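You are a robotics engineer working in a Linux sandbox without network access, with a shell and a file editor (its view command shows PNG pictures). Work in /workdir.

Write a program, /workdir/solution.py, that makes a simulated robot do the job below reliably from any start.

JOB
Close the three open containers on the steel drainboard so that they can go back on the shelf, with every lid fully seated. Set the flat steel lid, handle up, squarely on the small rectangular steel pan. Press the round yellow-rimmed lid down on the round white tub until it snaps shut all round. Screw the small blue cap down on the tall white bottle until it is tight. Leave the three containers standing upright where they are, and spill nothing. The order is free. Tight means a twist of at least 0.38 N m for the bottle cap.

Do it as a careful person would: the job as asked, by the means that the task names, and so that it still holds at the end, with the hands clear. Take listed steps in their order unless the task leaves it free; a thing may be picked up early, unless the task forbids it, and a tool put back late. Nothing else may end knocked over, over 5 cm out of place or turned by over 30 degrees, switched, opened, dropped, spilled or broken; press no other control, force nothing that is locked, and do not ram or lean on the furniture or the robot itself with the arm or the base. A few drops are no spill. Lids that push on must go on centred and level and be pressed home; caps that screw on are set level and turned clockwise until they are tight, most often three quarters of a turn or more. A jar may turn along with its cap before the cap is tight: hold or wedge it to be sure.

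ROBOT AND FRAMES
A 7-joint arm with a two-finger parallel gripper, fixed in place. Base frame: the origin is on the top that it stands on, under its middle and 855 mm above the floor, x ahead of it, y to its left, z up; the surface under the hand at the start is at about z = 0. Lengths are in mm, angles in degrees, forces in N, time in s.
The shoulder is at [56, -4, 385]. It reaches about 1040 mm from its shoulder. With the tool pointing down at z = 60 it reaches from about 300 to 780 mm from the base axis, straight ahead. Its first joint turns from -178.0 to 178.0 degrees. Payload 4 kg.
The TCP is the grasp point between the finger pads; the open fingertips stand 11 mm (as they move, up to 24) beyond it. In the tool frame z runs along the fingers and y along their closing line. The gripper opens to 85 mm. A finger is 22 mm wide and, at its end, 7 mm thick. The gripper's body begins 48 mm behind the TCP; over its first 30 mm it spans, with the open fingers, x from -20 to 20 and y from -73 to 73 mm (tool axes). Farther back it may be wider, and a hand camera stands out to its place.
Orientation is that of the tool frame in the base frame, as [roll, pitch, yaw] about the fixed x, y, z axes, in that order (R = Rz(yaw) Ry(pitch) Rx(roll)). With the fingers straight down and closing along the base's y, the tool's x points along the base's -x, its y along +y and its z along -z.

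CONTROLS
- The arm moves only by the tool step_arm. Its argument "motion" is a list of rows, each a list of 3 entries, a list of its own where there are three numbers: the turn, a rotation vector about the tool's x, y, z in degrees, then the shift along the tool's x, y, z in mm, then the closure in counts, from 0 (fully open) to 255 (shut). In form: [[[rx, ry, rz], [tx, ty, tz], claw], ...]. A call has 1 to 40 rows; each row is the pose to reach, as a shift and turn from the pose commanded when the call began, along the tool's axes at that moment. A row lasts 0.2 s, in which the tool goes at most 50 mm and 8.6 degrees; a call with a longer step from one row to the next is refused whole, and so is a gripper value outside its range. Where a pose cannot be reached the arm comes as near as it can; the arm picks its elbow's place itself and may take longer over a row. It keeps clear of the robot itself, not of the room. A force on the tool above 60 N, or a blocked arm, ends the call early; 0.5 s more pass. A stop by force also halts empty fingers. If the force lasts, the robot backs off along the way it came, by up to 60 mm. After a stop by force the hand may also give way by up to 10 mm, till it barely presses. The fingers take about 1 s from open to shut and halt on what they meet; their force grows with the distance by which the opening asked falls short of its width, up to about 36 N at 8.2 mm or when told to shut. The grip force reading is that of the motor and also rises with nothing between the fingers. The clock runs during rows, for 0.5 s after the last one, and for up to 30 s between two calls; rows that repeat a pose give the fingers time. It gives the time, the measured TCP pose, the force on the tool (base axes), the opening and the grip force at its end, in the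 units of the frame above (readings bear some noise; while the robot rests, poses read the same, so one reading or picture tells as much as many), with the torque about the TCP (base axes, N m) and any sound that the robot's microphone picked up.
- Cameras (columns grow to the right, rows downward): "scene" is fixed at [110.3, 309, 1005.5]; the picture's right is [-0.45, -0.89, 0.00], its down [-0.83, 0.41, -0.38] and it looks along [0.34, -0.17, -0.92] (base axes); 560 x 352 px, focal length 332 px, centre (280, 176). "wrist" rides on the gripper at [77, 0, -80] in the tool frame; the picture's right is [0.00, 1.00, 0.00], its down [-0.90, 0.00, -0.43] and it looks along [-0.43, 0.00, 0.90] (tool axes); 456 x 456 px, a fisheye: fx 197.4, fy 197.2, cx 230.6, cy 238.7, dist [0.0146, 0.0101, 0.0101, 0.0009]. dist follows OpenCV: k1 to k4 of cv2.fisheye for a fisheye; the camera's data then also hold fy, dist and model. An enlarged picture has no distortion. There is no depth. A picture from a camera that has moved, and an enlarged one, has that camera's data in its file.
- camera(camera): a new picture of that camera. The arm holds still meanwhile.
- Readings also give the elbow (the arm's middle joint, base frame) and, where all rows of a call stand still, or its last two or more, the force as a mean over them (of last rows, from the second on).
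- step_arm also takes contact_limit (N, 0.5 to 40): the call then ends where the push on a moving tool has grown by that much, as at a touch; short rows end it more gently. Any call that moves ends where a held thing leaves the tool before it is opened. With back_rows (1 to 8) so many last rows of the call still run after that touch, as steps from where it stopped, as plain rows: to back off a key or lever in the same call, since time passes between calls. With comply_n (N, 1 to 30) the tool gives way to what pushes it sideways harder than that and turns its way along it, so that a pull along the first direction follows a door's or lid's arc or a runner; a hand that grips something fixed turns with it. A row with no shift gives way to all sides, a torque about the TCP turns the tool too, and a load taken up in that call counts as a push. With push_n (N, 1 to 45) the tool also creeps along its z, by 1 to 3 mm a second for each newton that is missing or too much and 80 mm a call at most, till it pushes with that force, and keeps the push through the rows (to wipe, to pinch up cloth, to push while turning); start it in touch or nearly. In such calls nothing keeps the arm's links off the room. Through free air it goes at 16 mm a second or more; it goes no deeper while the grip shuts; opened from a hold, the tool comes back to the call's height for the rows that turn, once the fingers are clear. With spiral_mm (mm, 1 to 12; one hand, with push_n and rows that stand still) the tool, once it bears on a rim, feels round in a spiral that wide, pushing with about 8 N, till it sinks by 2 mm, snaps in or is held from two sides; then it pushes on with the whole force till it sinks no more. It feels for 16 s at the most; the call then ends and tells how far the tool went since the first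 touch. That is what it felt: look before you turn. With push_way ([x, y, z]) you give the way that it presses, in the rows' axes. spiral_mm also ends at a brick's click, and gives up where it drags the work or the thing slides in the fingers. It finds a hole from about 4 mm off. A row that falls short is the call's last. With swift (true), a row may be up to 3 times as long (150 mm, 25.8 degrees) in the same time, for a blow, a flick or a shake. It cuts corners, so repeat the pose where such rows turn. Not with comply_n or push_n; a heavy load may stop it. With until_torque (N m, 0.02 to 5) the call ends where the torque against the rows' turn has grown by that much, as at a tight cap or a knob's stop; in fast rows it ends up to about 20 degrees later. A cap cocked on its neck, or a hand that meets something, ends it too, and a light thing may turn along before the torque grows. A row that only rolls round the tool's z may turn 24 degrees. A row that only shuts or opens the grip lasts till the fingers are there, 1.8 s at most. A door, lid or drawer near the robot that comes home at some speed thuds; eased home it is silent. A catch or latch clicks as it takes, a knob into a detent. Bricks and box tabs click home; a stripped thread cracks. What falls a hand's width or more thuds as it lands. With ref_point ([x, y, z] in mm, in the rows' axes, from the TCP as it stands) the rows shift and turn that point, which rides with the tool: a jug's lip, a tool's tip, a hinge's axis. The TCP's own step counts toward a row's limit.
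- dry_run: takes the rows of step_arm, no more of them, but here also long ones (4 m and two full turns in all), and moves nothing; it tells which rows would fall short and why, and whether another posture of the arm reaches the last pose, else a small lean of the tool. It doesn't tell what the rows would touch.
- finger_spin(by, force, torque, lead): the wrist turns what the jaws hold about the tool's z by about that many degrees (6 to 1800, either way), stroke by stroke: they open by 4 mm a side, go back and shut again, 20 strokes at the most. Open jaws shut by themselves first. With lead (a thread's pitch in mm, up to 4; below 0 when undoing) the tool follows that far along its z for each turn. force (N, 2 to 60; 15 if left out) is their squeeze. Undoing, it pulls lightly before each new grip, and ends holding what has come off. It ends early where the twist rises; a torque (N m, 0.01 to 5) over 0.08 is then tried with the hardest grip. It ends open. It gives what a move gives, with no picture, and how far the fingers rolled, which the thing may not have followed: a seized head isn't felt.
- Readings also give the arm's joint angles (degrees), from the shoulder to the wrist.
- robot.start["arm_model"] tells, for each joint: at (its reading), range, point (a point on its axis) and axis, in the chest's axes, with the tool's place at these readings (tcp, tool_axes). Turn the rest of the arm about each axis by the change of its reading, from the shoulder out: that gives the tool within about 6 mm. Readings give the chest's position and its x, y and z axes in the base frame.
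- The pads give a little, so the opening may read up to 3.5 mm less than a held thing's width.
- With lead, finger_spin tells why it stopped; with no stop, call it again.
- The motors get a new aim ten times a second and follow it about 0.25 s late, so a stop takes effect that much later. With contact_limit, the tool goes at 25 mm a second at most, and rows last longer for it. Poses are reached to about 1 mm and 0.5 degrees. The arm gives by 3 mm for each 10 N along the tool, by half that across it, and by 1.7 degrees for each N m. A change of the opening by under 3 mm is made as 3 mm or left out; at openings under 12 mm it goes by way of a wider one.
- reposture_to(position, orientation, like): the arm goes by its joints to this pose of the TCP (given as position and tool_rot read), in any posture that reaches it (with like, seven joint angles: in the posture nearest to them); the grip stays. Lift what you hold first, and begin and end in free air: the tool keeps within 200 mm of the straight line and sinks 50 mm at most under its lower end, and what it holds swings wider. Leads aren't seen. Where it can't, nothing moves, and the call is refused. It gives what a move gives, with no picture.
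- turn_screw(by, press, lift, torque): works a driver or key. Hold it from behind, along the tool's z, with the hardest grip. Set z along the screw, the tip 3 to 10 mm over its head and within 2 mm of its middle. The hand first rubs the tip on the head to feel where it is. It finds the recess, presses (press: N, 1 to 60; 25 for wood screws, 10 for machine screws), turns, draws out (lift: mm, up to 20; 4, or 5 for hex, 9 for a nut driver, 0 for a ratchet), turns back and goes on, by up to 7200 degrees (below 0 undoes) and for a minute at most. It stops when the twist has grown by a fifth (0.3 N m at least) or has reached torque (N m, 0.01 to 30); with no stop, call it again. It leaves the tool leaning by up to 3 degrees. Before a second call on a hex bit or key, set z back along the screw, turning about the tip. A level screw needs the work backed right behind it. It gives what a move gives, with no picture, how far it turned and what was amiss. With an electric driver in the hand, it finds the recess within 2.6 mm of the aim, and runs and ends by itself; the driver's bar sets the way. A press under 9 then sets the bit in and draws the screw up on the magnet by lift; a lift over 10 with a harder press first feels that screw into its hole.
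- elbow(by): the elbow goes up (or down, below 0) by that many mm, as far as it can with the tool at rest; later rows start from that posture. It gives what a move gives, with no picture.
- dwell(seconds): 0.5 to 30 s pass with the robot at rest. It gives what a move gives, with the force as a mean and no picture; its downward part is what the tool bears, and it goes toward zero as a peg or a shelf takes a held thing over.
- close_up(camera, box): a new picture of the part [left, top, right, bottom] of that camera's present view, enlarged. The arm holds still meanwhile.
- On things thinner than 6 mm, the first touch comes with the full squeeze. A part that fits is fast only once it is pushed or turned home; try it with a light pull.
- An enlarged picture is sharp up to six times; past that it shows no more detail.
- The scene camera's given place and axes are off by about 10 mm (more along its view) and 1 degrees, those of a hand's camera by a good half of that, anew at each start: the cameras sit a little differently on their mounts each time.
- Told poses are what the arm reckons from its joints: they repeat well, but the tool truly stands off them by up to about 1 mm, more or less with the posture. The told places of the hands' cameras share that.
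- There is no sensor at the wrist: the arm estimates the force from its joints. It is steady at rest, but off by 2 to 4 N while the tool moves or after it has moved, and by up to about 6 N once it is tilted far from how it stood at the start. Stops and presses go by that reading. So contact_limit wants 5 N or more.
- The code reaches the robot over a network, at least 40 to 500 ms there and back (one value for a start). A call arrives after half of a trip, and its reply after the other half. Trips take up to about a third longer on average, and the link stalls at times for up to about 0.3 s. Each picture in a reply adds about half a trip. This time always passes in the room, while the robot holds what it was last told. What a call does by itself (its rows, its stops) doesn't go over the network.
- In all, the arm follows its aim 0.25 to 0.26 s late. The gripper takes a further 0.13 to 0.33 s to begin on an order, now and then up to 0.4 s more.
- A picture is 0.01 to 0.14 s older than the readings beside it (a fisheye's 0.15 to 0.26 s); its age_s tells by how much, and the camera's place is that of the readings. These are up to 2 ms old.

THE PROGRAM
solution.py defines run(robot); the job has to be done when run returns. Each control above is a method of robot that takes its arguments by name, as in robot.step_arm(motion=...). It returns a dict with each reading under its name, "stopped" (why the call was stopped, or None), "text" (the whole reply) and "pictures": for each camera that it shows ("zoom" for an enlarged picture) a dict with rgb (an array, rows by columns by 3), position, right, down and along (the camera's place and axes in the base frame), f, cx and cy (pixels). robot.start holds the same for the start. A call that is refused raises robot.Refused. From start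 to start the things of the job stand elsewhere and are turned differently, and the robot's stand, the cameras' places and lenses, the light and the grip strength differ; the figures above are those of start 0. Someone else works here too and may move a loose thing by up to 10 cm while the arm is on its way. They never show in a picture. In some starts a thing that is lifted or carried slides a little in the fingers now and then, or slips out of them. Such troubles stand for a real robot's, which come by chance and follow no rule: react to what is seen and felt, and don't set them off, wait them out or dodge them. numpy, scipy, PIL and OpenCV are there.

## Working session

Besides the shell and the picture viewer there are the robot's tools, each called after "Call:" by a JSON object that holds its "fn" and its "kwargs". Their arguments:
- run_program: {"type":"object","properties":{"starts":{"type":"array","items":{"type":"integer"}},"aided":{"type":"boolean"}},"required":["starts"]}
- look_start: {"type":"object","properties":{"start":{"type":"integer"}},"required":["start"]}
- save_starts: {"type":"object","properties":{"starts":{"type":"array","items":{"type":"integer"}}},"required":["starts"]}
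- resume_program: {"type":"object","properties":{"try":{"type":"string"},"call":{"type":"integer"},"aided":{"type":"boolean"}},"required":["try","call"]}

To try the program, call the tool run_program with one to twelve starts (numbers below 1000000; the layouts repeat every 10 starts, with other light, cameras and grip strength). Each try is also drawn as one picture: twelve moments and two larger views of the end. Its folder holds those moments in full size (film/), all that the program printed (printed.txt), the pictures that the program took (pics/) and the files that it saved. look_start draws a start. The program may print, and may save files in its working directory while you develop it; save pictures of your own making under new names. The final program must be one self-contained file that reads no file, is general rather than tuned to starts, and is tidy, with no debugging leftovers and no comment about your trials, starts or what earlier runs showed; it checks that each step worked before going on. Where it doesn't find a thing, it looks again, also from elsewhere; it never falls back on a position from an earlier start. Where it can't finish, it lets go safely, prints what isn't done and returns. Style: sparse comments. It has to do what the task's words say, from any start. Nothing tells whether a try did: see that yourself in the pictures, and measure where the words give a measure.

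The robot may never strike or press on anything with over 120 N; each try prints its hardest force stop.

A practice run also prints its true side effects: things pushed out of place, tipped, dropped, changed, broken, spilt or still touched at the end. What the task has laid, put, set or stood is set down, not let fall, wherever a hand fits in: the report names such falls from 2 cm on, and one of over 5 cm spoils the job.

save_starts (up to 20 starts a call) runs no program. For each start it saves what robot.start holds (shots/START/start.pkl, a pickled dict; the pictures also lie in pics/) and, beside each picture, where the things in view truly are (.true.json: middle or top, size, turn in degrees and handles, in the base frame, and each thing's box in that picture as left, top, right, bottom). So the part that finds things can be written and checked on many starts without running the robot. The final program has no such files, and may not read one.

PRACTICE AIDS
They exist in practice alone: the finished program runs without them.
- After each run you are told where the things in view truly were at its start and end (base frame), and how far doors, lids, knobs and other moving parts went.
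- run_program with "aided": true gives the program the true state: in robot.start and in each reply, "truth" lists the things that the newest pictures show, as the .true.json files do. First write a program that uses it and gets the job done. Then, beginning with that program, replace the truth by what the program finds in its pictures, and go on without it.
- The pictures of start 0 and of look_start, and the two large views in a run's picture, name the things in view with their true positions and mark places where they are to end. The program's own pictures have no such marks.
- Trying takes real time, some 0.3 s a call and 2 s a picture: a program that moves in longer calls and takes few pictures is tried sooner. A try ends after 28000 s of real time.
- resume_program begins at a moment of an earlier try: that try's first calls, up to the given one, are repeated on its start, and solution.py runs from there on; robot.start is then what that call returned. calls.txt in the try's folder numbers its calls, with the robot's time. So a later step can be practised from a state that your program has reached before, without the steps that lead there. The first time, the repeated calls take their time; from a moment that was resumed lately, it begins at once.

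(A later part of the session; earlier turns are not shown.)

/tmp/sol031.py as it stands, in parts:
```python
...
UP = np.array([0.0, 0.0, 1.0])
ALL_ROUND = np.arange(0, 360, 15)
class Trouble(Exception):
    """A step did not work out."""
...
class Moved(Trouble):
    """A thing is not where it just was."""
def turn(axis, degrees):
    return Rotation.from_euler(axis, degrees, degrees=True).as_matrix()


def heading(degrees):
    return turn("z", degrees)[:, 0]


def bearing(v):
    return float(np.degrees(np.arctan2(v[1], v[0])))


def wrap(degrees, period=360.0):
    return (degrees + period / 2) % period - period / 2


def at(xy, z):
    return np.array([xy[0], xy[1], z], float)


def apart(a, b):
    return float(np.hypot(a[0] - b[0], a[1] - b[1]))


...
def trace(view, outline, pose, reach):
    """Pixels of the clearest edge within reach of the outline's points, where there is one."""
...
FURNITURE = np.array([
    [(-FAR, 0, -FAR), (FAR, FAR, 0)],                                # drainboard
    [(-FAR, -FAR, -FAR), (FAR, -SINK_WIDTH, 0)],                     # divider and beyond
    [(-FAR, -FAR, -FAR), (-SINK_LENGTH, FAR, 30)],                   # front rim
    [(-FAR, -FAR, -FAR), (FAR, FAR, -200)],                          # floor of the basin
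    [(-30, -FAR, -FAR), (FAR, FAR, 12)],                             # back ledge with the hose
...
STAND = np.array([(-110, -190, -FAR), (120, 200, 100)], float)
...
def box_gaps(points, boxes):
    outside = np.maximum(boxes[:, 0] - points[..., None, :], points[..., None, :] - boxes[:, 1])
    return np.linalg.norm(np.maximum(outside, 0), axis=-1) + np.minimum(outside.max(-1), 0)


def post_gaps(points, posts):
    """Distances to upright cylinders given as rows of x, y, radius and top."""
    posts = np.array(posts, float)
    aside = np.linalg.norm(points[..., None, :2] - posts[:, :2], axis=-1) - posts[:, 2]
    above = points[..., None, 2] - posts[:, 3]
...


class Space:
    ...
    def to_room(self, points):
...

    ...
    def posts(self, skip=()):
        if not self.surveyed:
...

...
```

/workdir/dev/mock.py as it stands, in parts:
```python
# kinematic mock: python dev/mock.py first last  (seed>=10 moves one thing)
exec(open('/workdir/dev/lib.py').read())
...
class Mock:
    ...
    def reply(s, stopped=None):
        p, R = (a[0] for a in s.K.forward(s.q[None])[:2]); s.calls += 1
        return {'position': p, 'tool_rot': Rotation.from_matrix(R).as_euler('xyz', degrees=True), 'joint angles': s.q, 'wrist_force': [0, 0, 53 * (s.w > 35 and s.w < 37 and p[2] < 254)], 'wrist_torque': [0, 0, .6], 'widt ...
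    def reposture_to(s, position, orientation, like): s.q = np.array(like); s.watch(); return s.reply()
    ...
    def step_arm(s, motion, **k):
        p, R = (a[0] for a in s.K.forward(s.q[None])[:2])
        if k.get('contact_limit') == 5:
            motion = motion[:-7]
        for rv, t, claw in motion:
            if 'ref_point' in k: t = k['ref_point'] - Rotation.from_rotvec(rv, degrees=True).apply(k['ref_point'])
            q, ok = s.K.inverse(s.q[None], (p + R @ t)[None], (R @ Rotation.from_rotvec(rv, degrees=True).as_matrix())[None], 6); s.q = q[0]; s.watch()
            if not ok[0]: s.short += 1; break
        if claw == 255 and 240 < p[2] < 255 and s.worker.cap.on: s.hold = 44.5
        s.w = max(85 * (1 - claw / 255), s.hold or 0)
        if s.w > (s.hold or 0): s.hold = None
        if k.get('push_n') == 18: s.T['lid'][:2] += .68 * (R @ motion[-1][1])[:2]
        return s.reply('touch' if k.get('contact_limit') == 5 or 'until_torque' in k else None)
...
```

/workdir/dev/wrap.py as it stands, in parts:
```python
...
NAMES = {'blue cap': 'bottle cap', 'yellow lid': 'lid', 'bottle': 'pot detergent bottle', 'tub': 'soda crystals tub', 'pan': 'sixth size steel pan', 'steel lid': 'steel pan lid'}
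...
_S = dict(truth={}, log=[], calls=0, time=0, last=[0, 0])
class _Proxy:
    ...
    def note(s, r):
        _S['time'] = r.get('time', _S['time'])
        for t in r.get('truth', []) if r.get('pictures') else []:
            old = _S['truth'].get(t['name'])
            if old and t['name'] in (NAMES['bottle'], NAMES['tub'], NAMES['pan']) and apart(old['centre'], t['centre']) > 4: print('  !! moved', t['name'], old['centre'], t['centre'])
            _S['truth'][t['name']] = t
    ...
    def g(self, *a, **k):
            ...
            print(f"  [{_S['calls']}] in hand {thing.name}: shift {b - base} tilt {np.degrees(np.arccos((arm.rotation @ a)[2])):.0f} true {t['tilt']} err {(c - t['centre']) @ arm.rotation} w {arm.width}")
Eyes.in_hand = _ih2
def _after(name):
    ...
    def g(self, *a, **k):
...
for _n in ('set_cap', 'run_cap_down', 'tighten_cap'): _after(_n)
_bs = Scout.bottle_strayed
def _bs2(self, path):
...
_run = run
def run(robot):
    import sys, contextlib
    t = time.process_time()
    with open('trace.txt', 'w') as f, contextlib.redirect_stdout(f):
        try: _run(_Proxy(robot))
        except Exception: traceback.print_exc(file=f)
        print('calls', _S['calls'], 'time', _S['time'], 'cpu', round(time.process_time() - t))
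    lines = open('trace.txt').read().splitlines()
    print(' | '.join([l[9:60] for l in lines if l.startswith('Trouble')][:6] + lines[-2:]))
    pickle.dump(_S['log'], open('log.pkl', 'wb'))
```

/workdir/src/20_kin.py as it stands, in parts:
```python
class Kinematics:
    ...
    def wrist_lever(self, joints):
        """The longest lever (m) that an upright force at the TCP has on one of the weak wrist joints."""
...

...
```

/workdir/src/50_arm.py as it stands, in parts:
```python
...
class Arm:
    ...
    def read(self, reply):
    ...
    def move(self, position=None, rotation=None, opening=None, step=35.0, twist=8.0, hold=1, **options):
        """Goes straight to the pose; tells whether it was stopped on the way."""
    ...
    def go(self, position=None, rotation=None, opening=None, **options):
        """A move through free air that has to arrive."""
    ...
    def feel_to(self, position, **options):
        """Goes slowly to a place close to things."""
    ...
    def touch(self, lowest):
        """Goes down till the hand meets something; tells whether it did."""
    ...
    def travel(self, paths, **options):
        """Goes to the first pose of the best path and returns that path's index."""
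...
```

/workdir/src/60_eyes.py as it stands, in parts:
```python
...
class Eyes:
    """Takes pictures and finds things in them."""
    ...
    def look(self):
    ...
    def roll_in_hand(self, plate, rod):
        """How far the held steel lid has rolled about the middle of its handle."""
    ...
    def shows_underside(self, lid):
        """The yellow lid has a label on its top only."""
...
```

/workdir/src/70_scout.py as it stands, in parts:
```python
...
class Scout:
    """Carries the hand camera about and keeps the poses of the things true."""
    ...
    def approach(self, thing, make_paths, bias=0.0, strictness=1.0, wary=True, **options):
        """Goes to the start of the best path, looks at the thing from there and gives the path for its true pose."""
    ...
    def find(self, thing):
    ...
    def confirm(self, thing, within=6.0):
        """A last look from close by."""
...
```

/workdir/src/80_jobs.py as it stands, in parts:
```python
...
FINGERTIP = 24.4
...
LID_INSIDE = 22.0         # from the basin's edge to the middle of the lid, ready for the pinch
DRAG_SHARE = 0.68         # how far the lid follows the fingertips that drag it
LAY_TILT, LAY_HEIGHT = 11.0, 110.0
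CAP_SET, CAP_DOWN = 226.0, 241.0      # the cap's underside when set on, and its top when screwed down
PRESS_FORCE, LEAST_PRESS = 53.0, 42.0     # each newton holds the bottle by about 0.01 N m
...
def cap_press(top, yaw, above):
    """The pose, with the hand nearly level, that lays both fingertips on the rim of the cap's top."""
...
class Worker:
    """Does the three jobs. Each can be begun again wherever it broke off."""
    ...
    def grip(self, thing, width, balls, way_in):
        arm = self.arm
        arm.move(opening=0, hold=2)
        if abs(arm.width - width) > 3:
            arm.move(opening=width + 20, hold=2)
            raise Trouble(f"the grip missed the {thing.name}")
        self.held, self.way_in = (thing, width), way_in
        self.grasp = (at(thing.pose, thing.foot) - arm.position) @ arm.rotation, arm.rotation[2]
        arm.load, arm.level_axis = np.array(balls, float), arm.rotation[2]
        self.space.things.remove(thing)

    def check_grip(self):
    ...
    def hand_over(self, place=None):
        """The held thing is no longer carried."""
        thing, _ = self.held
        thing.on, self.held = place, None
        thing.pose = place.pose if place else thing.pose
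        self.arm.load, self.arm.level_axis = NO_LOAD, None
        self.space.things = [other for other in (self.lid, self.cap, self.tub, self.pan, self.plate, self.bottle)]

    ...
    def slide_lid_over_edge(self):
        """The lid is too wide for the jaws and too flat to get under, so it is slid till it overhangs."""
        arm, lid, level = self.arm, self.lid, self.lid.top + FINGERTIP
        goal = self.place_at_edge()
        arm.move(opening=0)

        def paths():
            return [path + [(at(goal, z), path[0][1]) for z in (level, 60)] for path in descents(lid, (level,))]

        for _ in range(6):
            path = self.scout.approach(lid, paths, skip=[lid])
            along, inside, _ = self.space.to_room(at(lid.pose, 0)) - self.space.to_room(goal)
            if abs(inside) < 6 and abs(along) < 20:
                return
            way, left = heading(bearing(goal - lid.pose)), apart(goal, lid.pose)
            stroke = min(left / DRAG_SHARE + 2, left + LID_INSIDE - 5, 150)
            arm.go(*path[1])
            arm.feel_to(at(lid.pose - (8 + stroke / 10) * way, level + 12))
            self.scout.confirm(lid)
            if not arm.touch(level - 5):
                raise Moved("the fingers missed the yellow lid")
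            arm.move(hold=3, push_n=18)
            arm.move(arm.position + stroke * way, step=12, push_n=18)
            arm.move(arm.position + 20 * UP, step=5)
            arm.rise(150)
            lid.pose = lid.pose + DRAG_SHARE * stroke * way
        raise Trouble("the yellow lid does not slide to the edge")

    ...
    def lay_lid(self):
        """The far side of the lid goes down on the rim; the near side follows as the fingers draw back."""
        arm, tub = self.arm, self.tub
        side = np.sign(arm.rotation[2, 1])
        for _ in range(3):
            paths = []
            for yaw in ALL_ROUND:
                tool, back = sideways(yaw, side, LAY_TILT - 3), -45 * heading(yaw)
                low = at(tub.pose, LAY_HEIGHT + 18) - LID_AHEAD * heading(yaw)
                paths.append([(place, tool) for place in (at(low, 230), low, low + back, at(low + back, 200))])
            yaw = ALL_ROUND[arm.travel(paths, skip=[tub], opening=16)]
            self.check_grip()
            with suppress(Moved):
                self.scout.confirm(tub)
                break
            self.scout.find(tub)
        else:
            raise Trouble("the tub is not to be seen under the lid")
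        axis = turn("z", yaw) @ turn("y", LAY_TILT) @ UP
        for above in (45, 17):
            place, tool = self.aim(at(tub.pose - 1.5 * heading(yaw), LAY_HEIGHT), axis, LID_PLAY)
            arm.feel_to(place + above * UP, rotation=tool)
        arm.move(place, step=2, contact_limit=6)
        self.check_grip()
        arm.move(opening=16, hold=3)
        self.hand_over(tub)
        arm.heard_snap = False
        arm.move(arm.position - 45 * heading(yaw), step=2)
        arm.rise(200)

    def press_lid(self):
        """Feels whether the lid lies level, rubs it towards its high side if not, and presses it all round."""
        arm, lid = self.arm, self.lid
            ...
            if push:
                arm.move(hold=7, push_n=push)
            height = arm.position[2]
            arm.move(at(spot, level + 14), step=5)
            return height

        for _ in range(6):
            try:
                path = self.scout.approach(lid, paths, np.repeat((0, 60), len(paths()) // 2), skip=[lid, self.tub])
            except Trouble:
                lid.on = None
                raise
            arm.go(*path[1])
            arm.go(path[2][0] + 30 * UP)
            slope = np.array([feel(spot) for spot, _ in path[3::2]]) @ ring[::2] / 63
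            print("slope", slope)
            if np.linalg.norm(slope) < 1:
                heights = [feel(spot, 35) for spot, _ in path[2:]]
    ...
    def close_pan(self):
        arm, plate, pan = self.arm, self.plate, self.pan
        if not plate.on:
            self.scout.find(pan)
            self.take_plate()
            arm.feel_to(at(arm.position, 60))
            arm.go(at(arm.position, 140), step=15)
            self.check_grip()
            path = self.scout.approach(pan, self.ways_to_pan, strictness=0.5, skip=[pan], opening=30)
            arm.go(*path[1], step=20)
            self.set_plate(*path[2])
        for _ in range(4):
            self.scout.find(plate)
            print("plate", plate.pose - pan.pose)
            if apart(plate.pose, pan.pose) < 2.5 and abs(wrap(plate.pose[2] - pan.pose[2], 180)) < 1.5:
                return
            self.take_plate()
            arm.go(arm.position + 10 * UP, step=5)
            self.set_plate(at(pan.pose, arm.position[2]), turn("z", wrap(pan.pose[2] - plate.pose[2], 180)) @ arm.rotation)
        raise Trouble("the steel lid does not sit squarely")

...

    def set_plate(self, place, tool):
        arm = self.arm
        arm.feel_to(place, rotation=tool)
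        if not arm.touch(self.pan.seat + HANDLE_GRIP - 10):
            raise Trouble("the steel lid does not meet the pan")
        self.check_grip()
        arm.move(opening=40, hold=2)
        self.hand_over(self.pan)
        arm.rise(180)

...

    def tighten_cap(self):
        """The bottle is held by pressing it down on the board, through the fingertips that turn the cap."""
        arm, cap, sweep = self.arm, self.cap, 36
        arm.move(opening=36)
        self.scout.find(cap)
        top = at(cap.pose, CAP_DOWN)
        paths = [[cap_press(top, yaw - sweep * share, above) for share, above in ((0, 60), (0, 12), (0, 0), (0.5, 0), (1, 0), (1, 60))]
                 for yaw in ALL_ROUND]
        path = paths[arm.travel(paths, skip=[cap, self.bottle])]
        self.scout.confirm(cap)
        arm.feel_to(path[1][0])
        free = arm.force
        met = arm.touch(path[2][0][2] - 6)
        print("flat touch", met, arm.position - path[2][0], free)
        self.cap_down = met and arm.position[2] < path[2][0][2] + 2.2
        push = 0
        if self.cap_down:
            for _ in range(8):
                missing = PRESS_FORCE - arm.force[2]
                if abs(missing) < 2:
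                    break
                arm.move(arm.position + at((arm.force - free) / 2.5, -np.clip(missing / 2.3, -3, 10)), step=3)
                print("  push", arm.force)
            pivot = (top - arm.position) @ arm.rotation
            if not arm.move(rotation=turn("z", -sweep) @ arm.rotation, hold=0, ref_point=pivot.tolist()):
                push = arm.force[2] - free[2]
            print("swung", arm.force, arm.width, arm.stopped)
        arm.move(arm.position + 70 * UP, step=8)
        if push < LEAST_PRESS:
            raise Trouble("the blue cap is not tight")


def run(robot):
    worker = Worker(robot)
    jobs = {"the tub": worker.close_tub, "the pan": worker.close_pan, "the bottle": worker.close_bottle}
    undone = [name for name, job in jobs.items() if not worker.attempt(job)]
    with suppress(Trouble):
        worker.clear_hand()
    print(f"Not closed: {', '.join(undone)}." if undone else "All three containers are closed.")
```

```bash
cd /workdir; python - <<'E'
f='src/80_jobs.py'
s=open(f).read()
def sub(a,b):
    global s
    assert s.count(a)==1,(s.count(a),a); s=s.replace(a,b)
def between(a,b,new):
    global s
    i=s.index(a); j=s.index(b,i); s=s[:i]+new+s[j:]
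sub('DRAG_SHARE = 0.68         # how far the lid follows the fingertips that drag it\nLAY_TILT, LAY_HEIGHT = 11.0, 110.0','DRAG_SHARE = 0.9          # how far the lid follows the fingertips that drag it\nLAY_TILT, LAY_HEIGHT, LAY_BEYOND = 11.0, 110.5, 7.0')
sub('''        self.grasp = (at(thing.pose, thing.foot) - arm.position) @ arm.rotation, arm.rotation[2]
        arm.load, arm.level_axis = np.array(balls, float), arm.rotation[2]
''','''        base, axis = (thing.summit, -UP) if thing.upside_down else (at(thing.pose, thing.foot), UP)
        self.grasp = (base - arm.position) @ arm.rotation, axis @ arm.rotation
        arm.load, arm.level_axis = np.array(balls, float), self.grasp[1]
''')
sub('''        thing.on, self.held = place, None
''','''        thing.on, thing.sure, self.held = place, place is not None, None
''')
sub('''            if abs(inside) < 6 and abs(along) < 20:
                return
''','''            if abs(inside) < 6 and abs(along) < 20:
                lid.upside_down = self.eyes.shows_underside(lid)
                return
''')
sub('''            if not arm.touch(level - 5):
                raise Moved("the fingers missed the yellow lid")
            arm.move(hold=3, push_n=18)
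            arm.move(arm.position + stroke * way, step=12, push_n=18)
''','''            if not arm.touch(FINGERTIP + 1):
                raise Moved("the fingers missed the yellow lid")
            arm.move(arm.position - 3 * UP, step=2)
            print("drag", round(stroke), arm.position, arm.force)
            arm.move(arm.position + stroke * way, step=12)
            print("dragged", arm.position, arm.force)
''')
sub('''        """The far side of the lid goes down on the rim; the near side follows as the fingers draw back."""
        arm, tub = self.arm, self.tub
        side = np.sign(arm.rotation[2, 1])
''','''        """The far side of the lid is hooked over the rim; the near side drops on as the fingers draw back."""
        arm, tub = self.arm, self.tub
        side = np.sign(self.grasp[1][1])
''')
sub('tub.pose - 1.5 * heading(yaw), LAY_HEIGHT','tub.pose + LAY_BEYOND * heading(yaw), LAY_HEIGHT')
sub('''        arm.move(place, step=2, contact_limit=6)
        self.check_grip()
        arm.move(opening=16, hold=3)
        self.hand_over(tub)
        arm.heard_snap = False
        arm.move(arm.position - 45 * heading(yaw), step=2)
''','''        arm.move(place, step=2, contact_limit=6)
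        print("laid", arm.position - place, arm.force, arm.stopped)
        arm.move(arm.position - (LAY_BEYOND + 2) * heading(yaw), step=1.5)
        print("hooked", arm.position - place, arm.force, arm.width)
        self.check_grip()
        arm.move(opening=16, hold=3)
        self.hand_over(tub)
        self.lid.upside_down = arm.heard_snap = False
        arm.move(arm.position - 45 * arm.rotation[:, 2], step=2)
''')
between('''            try:
                path = self.scout.approach(lid, paths, np.repeat''','            arm.go(*path[1])','''            path = self.scout.approach(lid, paths, np.repeat((0, 60), len(paths()) // 2), 0.75, skip=[lid, self.tub])
''')
sub('''            arm.feel_to(at(arm.position, 60))
            arm.go(at(arm.position, 140), step=15)
            self.check_grip()
            path = self.scout.approach(pan, self.ways_to_pan, strictness=0.5, skip=[pan], opening=30)
''','''            self.lift_plate()
            path = self.scout.approach(pan, self.ways_to_pan, strictness=0.5, wary=False, skip=[pan], opening=30)
            self.check_grip()
            if abs(self.eyes.roll_in_hand(plate, arm.position - 6 * UP)) > 12:
                raise Trouble("the steel lid hangs askew")
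''')
sub('''    def set_plate(self''','''    def lift_plate(self):
        """Draws the lid out from under what may overhang it before it goes up."""
        arm, space = self.arm, self.space
        rim = np.array([(point.real, point.imag, 20) for point in self.plate.fine[0].points]) @ arm.rotation.T
        shifts = np.array([size * heading(angle) for size in (0, 15, 30, 45) for angle in ALL_ROUND])
        points = arm.position + rim + shifts[:, None]
        gaps = np.dstack([box_gaps(points, STAND[None]), box_gaps(space.to_room(points), FURNITURE),
                          post_gaps(points, space.posts())]).min(1)
        shift = shifts[np.argmin((np.maximum(12 - gaps, 0) ** 2).sum(1) + np.linalg.norm(shifts, axis=1))]
        arm.feel_to(arm.position + 10 * UP)
        arm.feel_to(arm.position + shift + 5 * UP)
        arm.go(at(arm.position, 140), step=15)
        self.check_grip()

    def set_plate(self''')
between('    def tighten_cap(self):','\n\ndef run(robot)','''    def tighten_cap(self):
        """The bottle is held by pressing it down on the board, through the fingertips that turn the cap."""
        arm, cap, stroke = self.arm, self.cap, 14
        arm.move(opening=35)
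        self.scout.find(cap)
        top = at(cap.pose, CAP_DOWN)
        paths = [[cap_press(top, yaw - stroke * strokes, above) for strokes, above in ((0, 60), (0, 12), (0, 0), (2, 0), (2, 60))]
                 for yaw in ALL_ROUND]
        path = paths[arm.travel(paths, skip=[cap, self.bottle], push=PRESS_FORCE)]
        self.scout.confirm(cap)
        arm.feel_to(path[1][0])
        free, pushes = arm.force, []
        met = arm.touch(path[2][0][2] - 6)
        print("flat touch", met, arm.position - path[2][0], free, arm.joints, 1000 * arm.kinematics.wrist_lever(arm.joints[None]))
        self.cap_down = met and arm.position[2] < path[2][0][2] + 2.2
        if self.cap_down:
            upright, pivot = arm.rotation[2], (top - arm.position) @ arm.rotation
            for _ in range(2):
                pushes.append(self.bear_down(PRESS_FORCE, free, upright))
                spin = Rotation.from_rotvec(-stroke * upright, degrees=True).as_matrix()
                if arm.move(rotation=arm.rotation @ spin, hold=0, ref_point=pivot.tolist()):
                    pushes[-1] = 0
                print("swung", arm.force - free, arm.position - path[2][0], arm.rotation[2] - upright, arm.width, arm.stopped)
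            self.bear_down(0, free, upright)
        arm.move(arm.position + 60 * UP, step=8)
        if max(pushes, default=0) < LEAST_PRESS:
            raise Trouble("the blue cap is not tight")

    def bear_down(self, force, free, upright):
        """Brings the push near to that force, as far as the wrist can, and keeps it straight; gives the push."""
        arm = self.arm
        for _ in range(7):
            before = arm.force - free
            missing = force - max(arm.force[2], before[2])
            if abs(missing) < 3:
                break
            arm.move(arm.position + at(before / 2.5, 0) - np.clip(missing / 2.3, -6, 10) * arm.rotation @ upright, step=3)
            print("  push", arm.force - free, arm.position, arm.width)
            if abs((arm.force - free - before)[2]) < min(abs(missing) / 5, 3):
                break
        return (arm.force - free)[2]
''')
open(f,'w').write(s)
s=open('dev/wrap.py').read()
s=s.replace("_bs = Scout.bottle_strayed","""_lay = Worker.lay_lid
def _lay2(self):
    t0 = _S['truth'][NAMES['tub']]['centre']; _lay(self); self.eyes.look(); l, t = (_S['truth'][NAMES[n]] for n in ('yellow lid', 'tub'))
    F = turn('z', bearing(self.arm.rotation[:, 2])); print('  == laid', (np.array(l['centre']) - at(t['centre'], 0)) @ F, 'tilt', l['tilt'], 'tub moved', (np.array(t['centre']) - t0) @ F)
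Worker.lay_lid = _lay2
_se = Scout.search
def _se2(self):
    _se(self); print('  search', {t.name: (round(apart(t.pose, _S['truth'][NAMES[t.name]]['centre'])), t.on and t.on.name) for t in self.space.things if NAMES[t.name] in _S['truth']}, self.space.room)
Scout.search = _se2
_ro = Eyes.roll_in_hand
def _ro2(self, *a):
    r = _ro(self, *a); print('  roll', r, 'true', _S['truth'][NAMES['steel lid']]['tilt']); return r
Eyes.roll_in_hand = _ro2
_bs = Scout.bottle_strayed""")
s=s.replace("if old and t['name'] in (NAMES['bottle'], NAMES['tub'], NAMES['pan']) and apart(old['centre'], t['centre']) > 4","if old and t['name'] in (NAMES['bottle'], NAMES['tub'], NAMES['pan']) and apart(old['centre'], t['centre']) > 3")
open('dev/wrap.py','w').write(s)
s=open('dev/mock.py').read()
s=s.replace("if k.get('push_n') == 18: s.T['lid'][:2] += .68 * (R @ motion[-1][1])[:2]","if s.w == 0 and p[2] < 35 and not k and apart(p, s.T['lid']) < 50: s.T['lid'][:2] += .9 * (R @ motion[-1][1])[:2]")
s=s.replace("    Eyes.in_hand =","    Eyes.roll_in_hand = Eyes.shows_underside = lambda *a: 0\n    Eyes.in_hand =")
s=s.replace("53 * (s.w > 35 and s.w < 37 and p[2] < 254)","53 * (s.w > 34 and s.w < 37 and p[2] < 254)")
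open('dev/mock.py','w').write(s)
E
nproc; (python dev/mock.py 0 3 & python dev/mock.py 3 6 & python dev/mock.py 6 10 & wait)
```

```text
2
3 None calls 196 short 0 bottle gap 21 cpu 40 []
0 None calls 212 short 0 bottle gap 56 cpu 45 []
6 None calls 226 short 0 bottle gap 45 cpu 49 []
4 None calls 208 short 0 bottle gap 20 cpu 44 []
1 None calls 209 short 0 bottle gap 37 cpu 41 []
7 None calls 200 short 0 bottle gap 22 cpu 43 []
5 None calls 210 short 0 bottle gap 33 cpu 44 []
2 None calls 222 short 0 bottle gap 45 cpu 46 []
8 None calls 216 short 0 bottle gap 16 cpu 42 []
9 None calls 204 short 0 bottle gap 25 cpu 25 []
```

```bash
cd /workdir; cat src/*.py dev/wrap.py > solution.py; python -c "import solution"
```

```text
(no output)
```

Call:
{"fn": "run_program", "kwargs": {"starts": [0,1,3,4,5,6,11,18,22,27,29,38], "aided": true}}

```text
start 0: the program ran to its end; ended at 634 s after 366 calls; force stops 0; side effects: none; picture: runs/035_start0/film.png
truly, at the start (base frame, mm): steel pan lid middle [305.0, 373.0, 18.0], turned -171.0 degrees; sixth size steel pan middle [574.0, 312.0, 33.0], turned -85.0 degrees; soda crystals tub middle [386.0, 177.0, 54.0], turned 112.0 degrees; pot detergent bottle middle [591.0, 80.0, 119.0], turned -173.0 degrees; lid middle [400.0, 19.0, 5.0], turned -90.0 degrees; bottle cap middle [280.0, 230.0, 9.0], turned -90.0 degrees
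truly, at the end (base frame, mm): steel pan lid middle [574.0, 312.0, 83.0], turned 95.0 degrees; sixth size steel pan middle [574.0, 312.0, 33.0], turned -85.0 degrees; soda crystals tub middle [435.0, 138.0, 54.0], turned 110.0 degrees; pot detergent bottle middle [589.0, 80.0, 119.0], turned 167.0 degrees; bottle cap middle [589.0, 80.0, 232.0], turned -33.0 degrees; lid middle [435.0, 138.0, 106.0], turned -74.0 degrees; left mixer hot tap middle [635.0, -280.0, 158.0], turned to 0.0 degrees (shut 0.0, open 120.0); left swing spout middle [573.0, -332.0, 201.0], turned to -38.0 degrees (shut -70.0, open 70.0)
truly, parts that move: left swing spout turns from -70 (shut) to 70 (open) degrees: -38 at the start, -38 to -38 on the way, -38 at the end; left mixer hot tap turns from 0 (shut) to 120 (open) degrees: 0 at the start, 0 to 0 on the way, 0 at the end; left mixer cold tap turns from 0 (shut) to 120 (open) degrees: 0 at the start, 0 to 0 on the way, 0 at the end
All three containers are closed. | calls 366 time 633.8 cpu 58

start 1: the program ran to its end; ended at 662 s after 342 calls; force stops 0; side effects: none; picture: runs/035_start1/film.png
truly, at the start (base frame, mm): steel pan lid middle [184.0, 315.0, 18.0], turned -96.0 degrees; sixth size steel pan middle [520.0, 347.0, 33.0], turned 23.0 degrees; soda crystals tub middle [597.0, 137.0, 54.0], turned 22.0 degrees; pot detergent bottle middle [346.0, 81.0, 119.0], turned -157.0 degrees
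truly, at the end (base frame, mm): steel pan lid middle [518.0, 346.0, 83.0], turned 23.0 degrees; sixth size steel pan middle [520.0, 347.0, 33.0], turned 23.0 degrees; soda crystals tub middle [595.0, 135.0, 54.0], turned 26.0 degrees; pot detergent bottle middle [345.0, 83.0, 119.0], turned -171.0 degrees; bottle cap middle [345.0, 83.0, 232.0], turned -40.0 degrees; lid middle [595.0, 134.0, 107.0], turned -86.0 degrees
truly, parts that move: left swing spout turns from -70 (shut) to 70 (open) degrees: -38 at the start, -38 to -38 on the way, -38 at the end; left mixer hot tap turns from 0 (shut) to 120 (open) degrees: 0 at the start, 0 to 0 on the way, 0 at the end
All three containers are closed. | calls 342 time 661.5 cpu 53

start 3: the program ran to its end; ended at 954 s after 524 calls; force stops 0; side effects: none; picture: runs/035_start3/film.png
truly, at the start (base frame, mm): steel pan lid middle [197.0, 435.0, 18.0], turned -126.0 degrees; sixth size steel pan middle [535.0, 425.0, 33.0], turned 176.0 degrees; soda crystals tub middle [428.0, 129.0, 54.0], turned 135.0 degrees; pot detergent bottle middle [558.0, -62.0, 119.0], turned -177.0 degrees
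truly, at the end (base frame, mm): steel pan lid middle [536.0, 425.0, 83.0], turned 175.0 degrees; sixth size steel pan middle [535.0, 425.0, 33.0], turned 176.0 degrees; soda crystals tub middle [429.0, 129.0, 54.0], turned 134.0 degrees; pot detergent bottle middle [560.0, -60.0, 119.0], turned 167.0 degrees; bottle cap middle [560.0, -60.0, 232.0], turned -25.0 degrees; lid middle [429.0, 129.0, 107.0], turned 156.0 degrees; left mixer hot tap middle [635.0, -280.0, 158.0], turned to 0.0 degrees (shut 0.0, open 120.0); left swing spout middle [573.0, -332.0, 201.0], turned to -38.0 degrees (shut -70.0, open 70.0)
truly, parts that move: left swing spout turns from -70 (shut) to 70 (open) degrees: -38 at the start, -38 to -38 on the way, -38 at the end; left mixer hot tap turns from 0 (shut) to 120 (open) degrees: 0 at the start, 0 to 0 on the way, 0 at the end; left mixer cold tap turns from 0 (shut) to 120 (open) degrees: 0 at the start, 0 to 0 on the way, 0 at the end
the blue cap does not go onto the neck | All three containers are closed. | calls 524 time 953.5 cpu 80

start 4: the program ran to its end; ended at 709 s after 417 calls; force stops 0; side effects: none; picture: runs/035_start4/film.png
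truly, at the start (base frame, mm): steel pan lid middle [180.0, 363.0, 18.0], turned 3.0 degrees; sixth size steel pan middle [450.0, 437.0, 33.0], turned -117.0 degrees; soda crystals tub middle [418.0, 172.0, 54.0], turned -2.0 degrees; pot detergent bottle middle [550.0, 43.0, 119.0], turned -61.0 degrees
truly, at the end (base frame, mm): steel pan lid middle [450.0, 436.0, 83.0], turned 63.0 degrees; sixth size steel pan middle [450.0, 437.0, 33.0], turned -117.0 degrees; soda crystals tub middle [419.0, 169.0, 54.0], turned 0.0 degrees; pot detergent bottle middle [554.0, 44.0, 119.0], turned -74.0 degrees; bottle cap middle [554.0, 44.0, 232.0], turned -91.0 degrees; lid middle [419.0, 168.0, 107.0], turned -79.0 degrees; left mixer hot tap middle [635.0, -280.0, 158.0], turned to 0.0 degrees (shut 0.0, open 120.0); left swing spout middle [573.0, -332.0, 201.0], turned to -38.0 degrees (shut -70.0, open 70.0)
truly, parts that move: left swing spout turns from -70 (shut) to 70 (open) degrees: -38 at the start, -38 to -38 on the way, -38 at the end; left mixer hot tap turns from 0 (shut) to 120 (open) degrees: 0 at the start, 0 to 0 on the way, 0 at the end; left mixer cold tap turns from 0 (shut) to 120 (open) degrees: 0 at the start, 0 to 0 on the way, 0 at the end
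the arm was stopped: the held thing left the tool;  | All three containers are closed. | calls 416 time 708.9 cpu 66

start 5: the program ran to its end; ended at 772 s after 393 calls; force stops 1, the hardest at 60 N; side effects: none; picture: runs/035_start5/film.png
truly, at the start (base frame, mm): steel pan lid middle [205.0, 372.0, 18.0], turned 6.0 degrees; sixth size steel pan middle [433.0, 446.0, 33.0], turned 170.0 degrees; soda crystals tub middle [551.0, 271.0, 54.0], turned -6.0 degrees; pot detergent bottle middle [569.0, 41.0, 119.0], turned 168.0 degrees
truly, at the end (base frame, mm): steel pan lid middle [433.0, 447.0, 83.0], turned 170.0 degrees; sixth size steel pan middle [433.0, 446.0, 33.0], turned 170.0 degrees; soda crystals tub middle [549.0, 273.0, 54.0], turned -4.0 degrees; pot detergent bottle middle [570.0, 45.0, 119.0], turned 157.0 degrees; bottle cap middle [570.0, 45.0, 232.0], turned -20.0 degrees; lid middle [549.0, 273.0, 106.0], turned -162.0 degrees; left mixer hot tap middle [635.0, -280.0, 158.0], turned to 0.0 degrees (shut 0.0, open 120.0); left swing spout middle [573.0, -332.0, 201.0], turned to -38.0 degrees (shut -70.0, open 70.0)
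truly, parts that move: left swing spout turns from -70 (shut) to 70 (open) degrees: -38 at the start, -38 to -38 on the way, -38 at the end; left mixer hot tap turns from 0 (shut) to 120 (open) degrees: 0 at the start, 0 to 0 on the way, 0 at the end
All three containers are closed. | calls 393 time 771.8 cpu 60

start 6: the program ran to its end; ended at 1540 s after 865 calls; force stops 0; side effects: none; picture: runs/035_start6/film.png
truly, at the start (base frame, mm): steel pan lid middle [121.0, 349.0, 18.0], turned 54.0 degrees; sixth size steel pan middle [543.0, 432.0, 33.0], turned -29.0 degrees; soda crystals tub middle [394.0, 219.0, 54.0], turned -178.0 degrees; pot detergent bottle middle [544.0, 170.0, 119.0], turned 141.0 degrees
truly, at the end (base frame, mm): steel pan lid middle [544.0, 433.0, 83.0], turned -28.0 degrees; sixth size steel pan middle [543.0, 432.0, 33.0], turned -29.0 degrees; pot detergent bottle middle [542.0, 171.0, 119.0], turned 124.0 degrees; bottle cap middle [542.0, 171.0, 232.0], turned -81.0 degrees; lid middle [395.0, 217.0, 107.0], turned -58.0 degrees
truly, parts that move: left swing spout turns from -70 (shut) to 70 (open) degrees: -38 at the start, -38 to -38 on the way, -38 at the end; left mixer hot tap turns from 0 (shut) to 120 (open) degrees: 0 at the start, 0 to 0 on the way, 0 at the end; left mixer cold tap turns from 0 (shut) to 120 (open) degrees: 0 at the start, 0 to 0 on the way, 0 at the end
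the tub is not to be seen under the lid | the blue cap does not go onto the neck | the arm was stopped: stopped in row 4: the arm was  | the arm was stopped: the arm was blocked (arm near  | the blue cap does not go onto the neck | the blue cap does not go onto the neck | All three containers are closed. | calls 862 time 1539.3 cpu 119

start 11: the program ran to its end; ended at 755 s after 427 calls; force stops 0; side effects: none; picture: runs/035_start11/film.png
truly, at the start (base frame, mm): steel pan lid middle [184.0, 315.0, 18.0], turned -96.0 degrees; sixth size steel pan middle [520.0, 347.0, 33.0], turned 23.0 degrees; soda crystals tub middle [597.0, 137.0, 54.0], turned 22.0 degrees; pot detergent bottle middle [346.0, 81.0, 119.0], turned -157.0 degrees
truly, at the end (base frame, mm): steel pan lid middle [520.0, 347.0, 83.0], turned 24.0 degrees; sixth size steel pan middle [520.0, 347.0, 33.0], turned 23.0 degrees; soda crystals tub middle [580.0, 138.0, 54.0], turned 34.0 degrees; pot detergent bottle middle [341.0, 83.0, 119.0], turned -176.0 degrees; bottle cap middle [341.0, 83.0, 232.0], turned -57.0 degrees; lid middle [580.0, 138.0, 107.0], turned -77.0 degrees
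truly, parts that move: left swing spout turns from -70 (shut) to 70 (open) degrees: -38 at the start, -38 to -38 on the way, -38 at the end; left mixer hot tap turns from 0 (shut) to 120 (open) degrees: 0 at the start, 0 to 0 on the way, 0 at the end
the yellow lid is not where it was seen | All three containers are closed. | calls 427 time 754.2 cpu 69

start 18: the program ran to its end; ended at 990 s after 588 calls; force stops 0; side effects: none; picture: runs/035_start18/film.png
truly, at the start (base frame, mm): steel pan lid middle [391.0, 233.0, 18.0], turned 10.0 degrees; sixth size steel pan middle [633.0, -90.0, 33.0], turned 130.0 degrees; soda crystals tub middle [457.0, -180.0, 54.0], turned -111.0 degrees; pot detergent bottle middle [374.0, -366.0, 119.0], turned 30.0 degrees; bottle cap middle [325.0, 0.0, 9.0], turned -135.0 degrees
truly, at the end (base frame, mm): steel pan lid middle [635.0, -91.0, 83.0], turned 130.0 degrees; sixth size steel pan middle [633.0, -90.0, 33.0], turned 130.0 degrees; soda crystals tub middle [458.0, -175.0, 54.0], turned -111.0 degrees; pot detergent bottle middle [375.0, -366.0, 119.0], turned 20.0 degrees; bottle cap middle [375.0, -366.0, 232.0], turned -75.0 degrees; lid middle [458.0, -175.0, 106.0], turned 127.0 degrees; left mixer hot tap middle [216.0, -612.0, 158.0], turned to 0.0 degrees (shut 0.0, open 120.0); left swing spout middle [135.0, -605.0, 201.0], turned to -38.0 degrees (shut -70.0, open 70.0)
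truly, parts that move: left swing spout turns from -70 (shut) to 70 (open) degrees: -38 at the start, -38 to -38 on the way, -38 at the end; left mixer hot tap turns from 0 (shut) to 120 (open) degrees: 0 at the start, 0 to 0 on the way, 0 at the end
the steel lid is no longer in its place | the arm was stopped: stopped in row 4: the held thi | the arm was stopped: stopped in row 7: the held thi | All three containers are closed. | calls 587 time 990.0 cpu 81

start 22: the program ran to its end; ended at 1439 s after 791 calls; force stops 0; side effects: pan lid was not pressed home; pan lid was dropped, not set down; steel pan lid was let fall 7 cm into its place; picture: runs/035_start22/film.png
truly, at the start (base frame, mm): steel pan lid middle [244.0, 455.0, 18.0], turned -101.0 degrees; sixth size steel pan middle [564.0, 412.0, 33.0], turned 114.0 degrees; soda crystals tub middle [445.0, 181.0, 54.0], turned 57.0 degrees; pot detergent bottle middle [581.0, 68.0, 119.0], turned -91.0 degrees; bottle cap middle [280.0, 230.0, 9.0], turned -90.0 degrees
truly, at the end (base frame, mm): steel pan lid middle [519.0, 432.0, 82.0], turned -69.0 degrees; sixth size steel pan middle [564.0, 413.0, 33.0], turned 114.0 degrees; soda crystals tub middle [445.0, 181.0, 54.0], turned 57.0 degrees; pot detergent bottle middle [583.0, 69.0, 119.0], turned -106.0 degrees; bottle cap middle [583.0, 69.0, 232.0], turned -2.0 degrees; lid middle [445.0, 181.0, 106.0], turned -74.0 degrees; left mixer hot tap middle [635.0, -280.0, 158.0], turned to 0.0 degrees (shut 0.0, open 120.0); left swing spout middle [573.0, -332.0, 201.0], turned to -38.0 degrees (shut -70.0, open 70.0)
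truly, parts that move: left swing spout turns from -70 (shut) to 70 (open) degrees: -38 at the start, -38 to -38 on the way, -38 at the end; left mixer hot tap turns from 0 (shut) to 120 (open) degrees: 0 at the start, 0 to 0 on the way, 0 at the end; left mixer cold tap turns from 0 (shut) to 120 (open) degrees: 0 at the start, 0 to 0 on the way, 0 at the end
the arm did not reach its aim | the pan is not where it was seen | the pan is not where it was seen | the pan is not where it was seen | the pan is not where it was seen | the pan is not where it was seen | Not closed: the pan. | calls 789 time 1438.5 cpu 118

start 27: the program ran to its end; ended at 980 s after 546 calls; force stops 0; side effects: none; picture: runs/035_start27/film.png
truly, at the start (base frame, mm): steel pan lid middle [197.0, 383.0, 18.0], turned 98.0 degrees; sixth size steel pan middle [499.0, 377.0, 33.0], turned -83.0 degrees; soda crystals tub middle [519.0, 202.0, 54.0], turned 87.0 degrees; pot detergent bottle middle [543.0, 38.0, 119.0], turned 51.0 degrees; left mixer hot tap middle [585.0, -280.0, 158.0], turned to 0.0 degrees (shut 0.0, open 120.0); left swing spout middle [523.0, -332.0, 201.0], turned to -38.0 degrees (shut -70.0, open 70.0); lid middle [393.0, -20.0, 5.0], turned -90.0 degrees
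truly, at the end (base frame, mm): steel pan lid middle [499.0, 376.0, 83.0], turned -82.0 degrees; sixth size steel pan middle [499.0, 377.0, 33.0], turned -83.0 degrees; pot detergent bottle middle [542.0, 41.0, 119.0], turned 42.0 degrees; bottle cap middle [542.0, 41.0, 232.0], turned -80.0 degrees; lid middle [506.0, 213.0, 106.0], turned -175.0 degrees; left mixer hot tap middle [585.0, -280.0, 158.0], turned to 0.0 degrees (shut 0.0, open 120.0); left swing spout middle [523.0, -332.0, 201.0], turned to -38.0 degrees (shut -70.0, open 70.0)
truly, parts that move: left mixer hot tap turns from 0 (shut) to 120 (open) degrees: 0 at the start, 0 to 0 on the way, 0 at the end; left swing spout turns from -70 (shut) to 70 (open) degrees: -38 at the start, -38 to -38 on the way, -38 at the end; left mixer cold tap turns from 0 (shut) to 120 (open) degrees: 0 at the start, 0 to 0 on the way, 0 at the end
the tub is not to be seen under the lid | All three containers are closed. | calls 544 time 979.9 cpu 107

start 29: the program ran to its end; ended at 1285 s after 839 calls; force stops 0; side effects: soda tub was pushed out of place; picture: runs/035_start29/film.png
truly, at the start (base frame, mm): steel pan lid middle [385.0, 153.0, 18.0], turned 69.0 degrees; sixth size steel pan middle [559.0, -30.0, 33.0], turned 20.0 degrees; soda crystals tub middle [383.0, -192.0, 54.0], turned 167.0 degrees; pot detergent bottle middle [291.0, -390.0, 119.0], turned -92.0 degrees; bottle cap middle [290.0, -35.0, 9.0], turned -135.0 degrees
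truly, at the end (base frame, mm): steel pan lid middle [557.0, -29.0, 83.0], turned -160.0 degrees; sixth size steel pan middle [559.0, -30.0, 33.0], turned 20.0 degrees; soda crystals tub middle [385.0, -140.0, 54.0], turned 166.0 degrees; pot detergent bottle middle [291.0, -390.0, 119.0], turned -92.0 degrees; lid middle [389.0, -168.0, 112.0], turned -117.0 degrees; bottle cap middle [290.0, -35.0, 9.0], turned -135.0 degrees
truly, parts that move: left swing spout turns from -70 (shut) to 70 (open) degrees: -38 at the start, -38 to -38 on the way, -38 at the end; left mixer hot tap turns from 0 (shut) to 120 (open) degrees: 0 at the start, 0 to 0 on the way, 0 at the end; left mixer cold tap turns from 0 (shut) to 120 (open) degrees: 0 at the start, 0 to 0 on the way, 0 at the end
the yellow lid is not where it was seen | the yellow lid is not where it was seen | the yellow lid is not where it was seen | no room for the arm | no room for the arm | no room for the arm | Not closed: the tub, the bottle. | calls 835 time 1284.5 cpu 140

start 38: the program ran to its end; ended at 700 s after 366 calls; force stops 0; side effects: none; picture: runs/035_start38/film.png
truly, at the start (base frame, mm): steel pan lid middle [391.0, 233.0, 18.0], turned 10.0 degrees; sixth size steel pan middle [633.0, -90.0, 33.0], turned 130.0 degrees; soda crystals tub middle [457.0, -180.0, 54.0], turned -111.0 degrees; pot detergent bottle middle [374.0, -366.0, 119.0], turned 30.0 degrees; bottle cap middle [325.0, 0.0, 9.0], turned -135.0 degrees
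truly, at the end (base frame, mm): steel pan lid middle [632.0, -91.0, 83.0], turned 130.0 degrees; sixth size steel pan middle [633.0, -90.0, 33.0], turned 130.0 degrees; soda crystals tub middle [457.0, -178.0, 54.0], turned -112.0 degrees; pot detergent bottle middle [371.0, -365.0, 119.0], turned 18.0 degrees; bottle cap middle [371.0, -365.0, 232.0], turned -78.0 degrees; lid middle [457.0, -178.0, 107.0], turned 136.0 degrees; left mixer hot tap middle [216.0, -612.0, 158.0], turned to 0.0 degrees (shut 0.0, open 120.0); left swing spout middle [136.0, -605.0, 201.0], turned to -38.0 degrees (shut -70.0, open 70.0)
truly, parts that move: left swing spout turns from -70 (shut) to 70 (open) degrees: -38 at the start, -38 to -38 on the way, -38 at the end; left mixer hot tap turns from 0 (shut) to 120 (open) degrees: 0 at the start, 0 to 0 on the way, 0 at the end
All three containers are closed. | calls 366 time 700.1 cpu 59
```

```bash
cd /workdir; cat > dev/g.sh <<'E'
#!/bin/bash
# dev/g.sh RUN PATTERN : grep the traces of a run
for d in $(ls -d runs/$1_start* | sort -t t -k3 -n); do grep -E "$2" $d/trace.txt | cut -c1-${3:-170} | sed "s/^/${d##*start}: /"; done
E
chmod +x dev/g.sh; dev/g.sh 035 "^laid|^hooked|== laid|^slope|^tub|in hand yellow|snap'" 130 | sed 's/stopped in row.*//' | awk '{if ($0 ~ /in hand/) last=$0; else {if (last) print last; last=""; print}}' | cut -c1-125
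```

```text
0:   [150] in hand yellow lid: shift [-0.8  0.2  1. ] tilt 11 true 12 err [-0.1  1.3  0.8] w 9.5
0: laid [-0.9  0.1  0.6] [-0.4  3.6  5.6] None
0: hooked [-2.2 -7.7  0.3] [1.3 4.1 1.6] 9.2
0:   == laid [ -0.3   1.  107. ] tilt 0 tub moved [-2.2  0.4  0. ]
0: slope [-0.2 -0.2  0. ]
0:   [199] step_arm ['heard: snap'] None [435.1, 139.0, 134.1] 0.0
0: tub True [109.7 110.  109.7 109.9 109.9 109.9 109.7]
1:   [139] in hand yellow lid: shift [-2.6  2.   0.7] tilt 11 true 11 err [-3.4  2.9  1.5] w 9.6
1: laid [ 0.5 -0.2 -0.1] [-1.8  0.9 -1.6] None
1: hooked [-4.6 -7.5  0.2] [-2.   3.2 -0.6] 9.1
1:   == laid [  0.   0. 107.] tilt 0 tub moved [-4.  -1.1  0. ]
1:   [160] step_arm ['heard: snap'] None [637.7, 132.9, 150.2] 0.0
1: slope [-0.2 -0.1  0. ]
1: tub True [109.8 110.1 110.  109.9 109.9 109.8 109.9]
3:   [155] in hand yellow lid: shift [0.1 0.  0. ] tilt 13 true 13 err [ 0.2 -2.4  0.1] w 9.2
3: laid [ 0.3 -0.4  0.9] [-0.1 -0.8  3.4] None
3: hooked [-3.7  7.3  0.8] [ 1.3 -2.   3.9] 9.2
3:   == laid [  3.1  -0.7 110. ] tilt 4 tub moved [0. 0. 0.]
3: slope [-0.2  1.9  0. ]
3:   [190] step_arm ['heard: snap'] None [428.5, 120.6, 173.2] 0.0
3: slope [0.1 0.  0. ]
3: tub True [111.2 111.4 111.4 111.4 111.  111.5 111.4]
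4:   [132] in hand yellow lid: shift [3.  1.4 0.7] tilt 11 true 12 err [-1.7 -0.8  0.4] w 9.6
4: laid [0.2 0.1 0.2] [ 2.6 -2.3  0.5] None
4: hooked [-2.2 -7.8  0.3] [ 1.   0.3 -0.4] 9.6
4:   == laid [  1.    0.3 110. ] tilt 3 tub moved [-3.9 -1.   0. ]
4: slope [0.2 0.3 0. ]
4:   [178] step_arm ['heard: snap'] 
4: tub True [110.8 110.9 110.6 110.7 110.6 110.6 110.6]
5:   [165] in hand yellow lid: shift [-2.2 -0.2  3.4] tilt 11 true 14 err [ 0.3 -3.   0.7] w 9.6
5: laid [-0.6 -0.7  0.3] [ 2.3 -4.3  0.4] None
5: hooked [-8.7  2.6 -0.1] [ 6.7 -4.7 -2.1] 9.6
5:   == laid [  0.   0. 107.] tilt 0 tub moved [-1.9 -0.5  0. ]
5: slope [ 0.  -0.1  0. ]
5:   [213] step_arm ['heard: snap'] None [548.4, 272.1, 134.5] 0.0
5: tub True [110.1 110.4 110.4 110.1 110.1 109.9 110.3]
6:   [271] in hand yellow lid: shift [0.2 2.2 0.3] tilt 11 true 13 err [ 0.3  2.7 -0.2] w 9.1
6: laid [-0.1 -0.5  0.9] [ 1.7 -2.8  3.8] None
6: hooked [-0.2 -8.4 -0.2] [1.3 0.7 2.6] 9.6
6:   == laid [  1.  -0. 110.] tilt 3 tub moved [-2.  0.  0.]
6:   [300] step_arm ['heard: snap'] None [373.4, 253.2, 150.3] 0.0
6: slope [ 0.1 -0.1  0. ]
6: tub True [111.  111.2 111.2 110.9 111.2 111.  111.1]
11:   [198] in hand yellow lid: shift [-2.3  1.6  0.5] tilt 12 true 11 err [-1.3  1.1  0.4] w 9.2
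11: laid [ 0.2 -0.2  0.1] [-0.2 -1.3  1.1] None
11: hooked [-4.1 -7.8  0.5] [ 0.7  2.  -0.4] 9.2
11:   == laid [  0.   0. 107.] tilt 0 tub moved [-2.6 -1.5  0. ]
11:   [236] step_arm ['heard: snap'] None [638.8, 132.7, 150.0] 0.0
11: slope [0.1 0.1 0. ]
11: tub True [111.1 111.5 111.3 111.1 111.2 111.2 111. ]
18:   [185] in hand yellow lid: shift [-5.1  3.2  3.7] tilt 11 true 11 err [ 0.1  0.7 -0.3] w 9.6
18: laid [0.2 0.7 0.1] [4.3 1.5 0.6] None
18: hooked [-0.1  8.2 -0.1] [ 3.2 -1.9  0.2] 9.6
18:   == laid [  3.  -0. 110.] tilt 4 tub moved [-6.  0.  0.]
18: slope [0.5 2.4 0. ]
18: slope [-0.1 -0.1  0. ]
18:   [243] step_arm ['heard: snap'] None [456.9, -173.8, 134.2] 0.0
18: tub True [109.8 110.  109.6 109.8 109.6 109.8 109.9]
22:   [143] in hand yellow lid: shift [ 0.3  0.8 -0.1] tilt 11 true 12 err [-0.4 -1.1  0. ] w 9.6
22: laid [0.  0.  0.6] [-0.4  1.5 -0.8] None
22: hooked [-2.2 -7.1  0.6] [ 1.   4.6 -1.8] 9.2
22:   == laid [  0.   0. 107.] tilt 0 tub moved [-1.  -0.3  0. ]
22: slope [0.2 0.5 0. ]
22:   [191] step_arm ['heard: snap'] None [445.0, 179.7, 134.7] 0.0
22: tub True [110.3 110.5 110.5 110.1 109.9 110.1 110.1]
27:   [278] in hand yellow lid: shift [-3.1 -1.3  1.5] tilt 11 true 10 err [-4.  -1.3  0.8] w 9.6
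27: laid [-0.4  0.6  0.2] [-1.7 -0.8 -0.9] None
27: hooked [-7.9  4.2 -0.1] [ 1.3 -2.1 -3.5] 9.6
27:   == laid [  3.6  -0.2 110. ] tilt 5 tub moved [-6.   2.3  0. ]
27: slope [-2.6  0.5  0. ]
27:   [326] step_arm ['heard: snap'] None [523.3, 204.7, 134.1] 0.0
27: slope [-0.2  0.1  0. ]
27: tub True [109.1 109.2 109.1 109.3 109.2 109.1 109.3]
29:   [154] in hand yellow lid: shift [9.1 3.1 2.1] tilt 11 true 12 err [-1.   1.3  0.5] w 9.5
29: laid [-0.2 -0.1 -0.4] [ 1.3  2.4 -1.7] None
29: hooked [0.1 7.5 0.1] [ 0.9 -0.1 -3.2] 9.5
29:   == laid [-14.   1. 135.] tilt 67 tub moved [-52.   2.   0.]
38:   [155] in hand yellow lid: shift [-0.9  1.7  0.5] tilt 11 true 11 err [-1.5  0.6  0.8] w 9.6
38: laid [0.3 0.1 0.5] [-0.7 -6.1  2. ] None
38: hooked [-2.2  7.9  1. ] [ 0.6 -9.7  0.9] 9.6
38:   == laid [  0.   0. 107.] tilt 0 tub moved [-2.2 -0.5  0. ]
38:   [176] step_arm ['heard: snap'] None [498.0, -176.3, 150.2] 0.0
38: slope [-0.   0.1  0. ]
38: tub True [110.8 111.  110.9 110.8 110.8 110.8 110.7]
```

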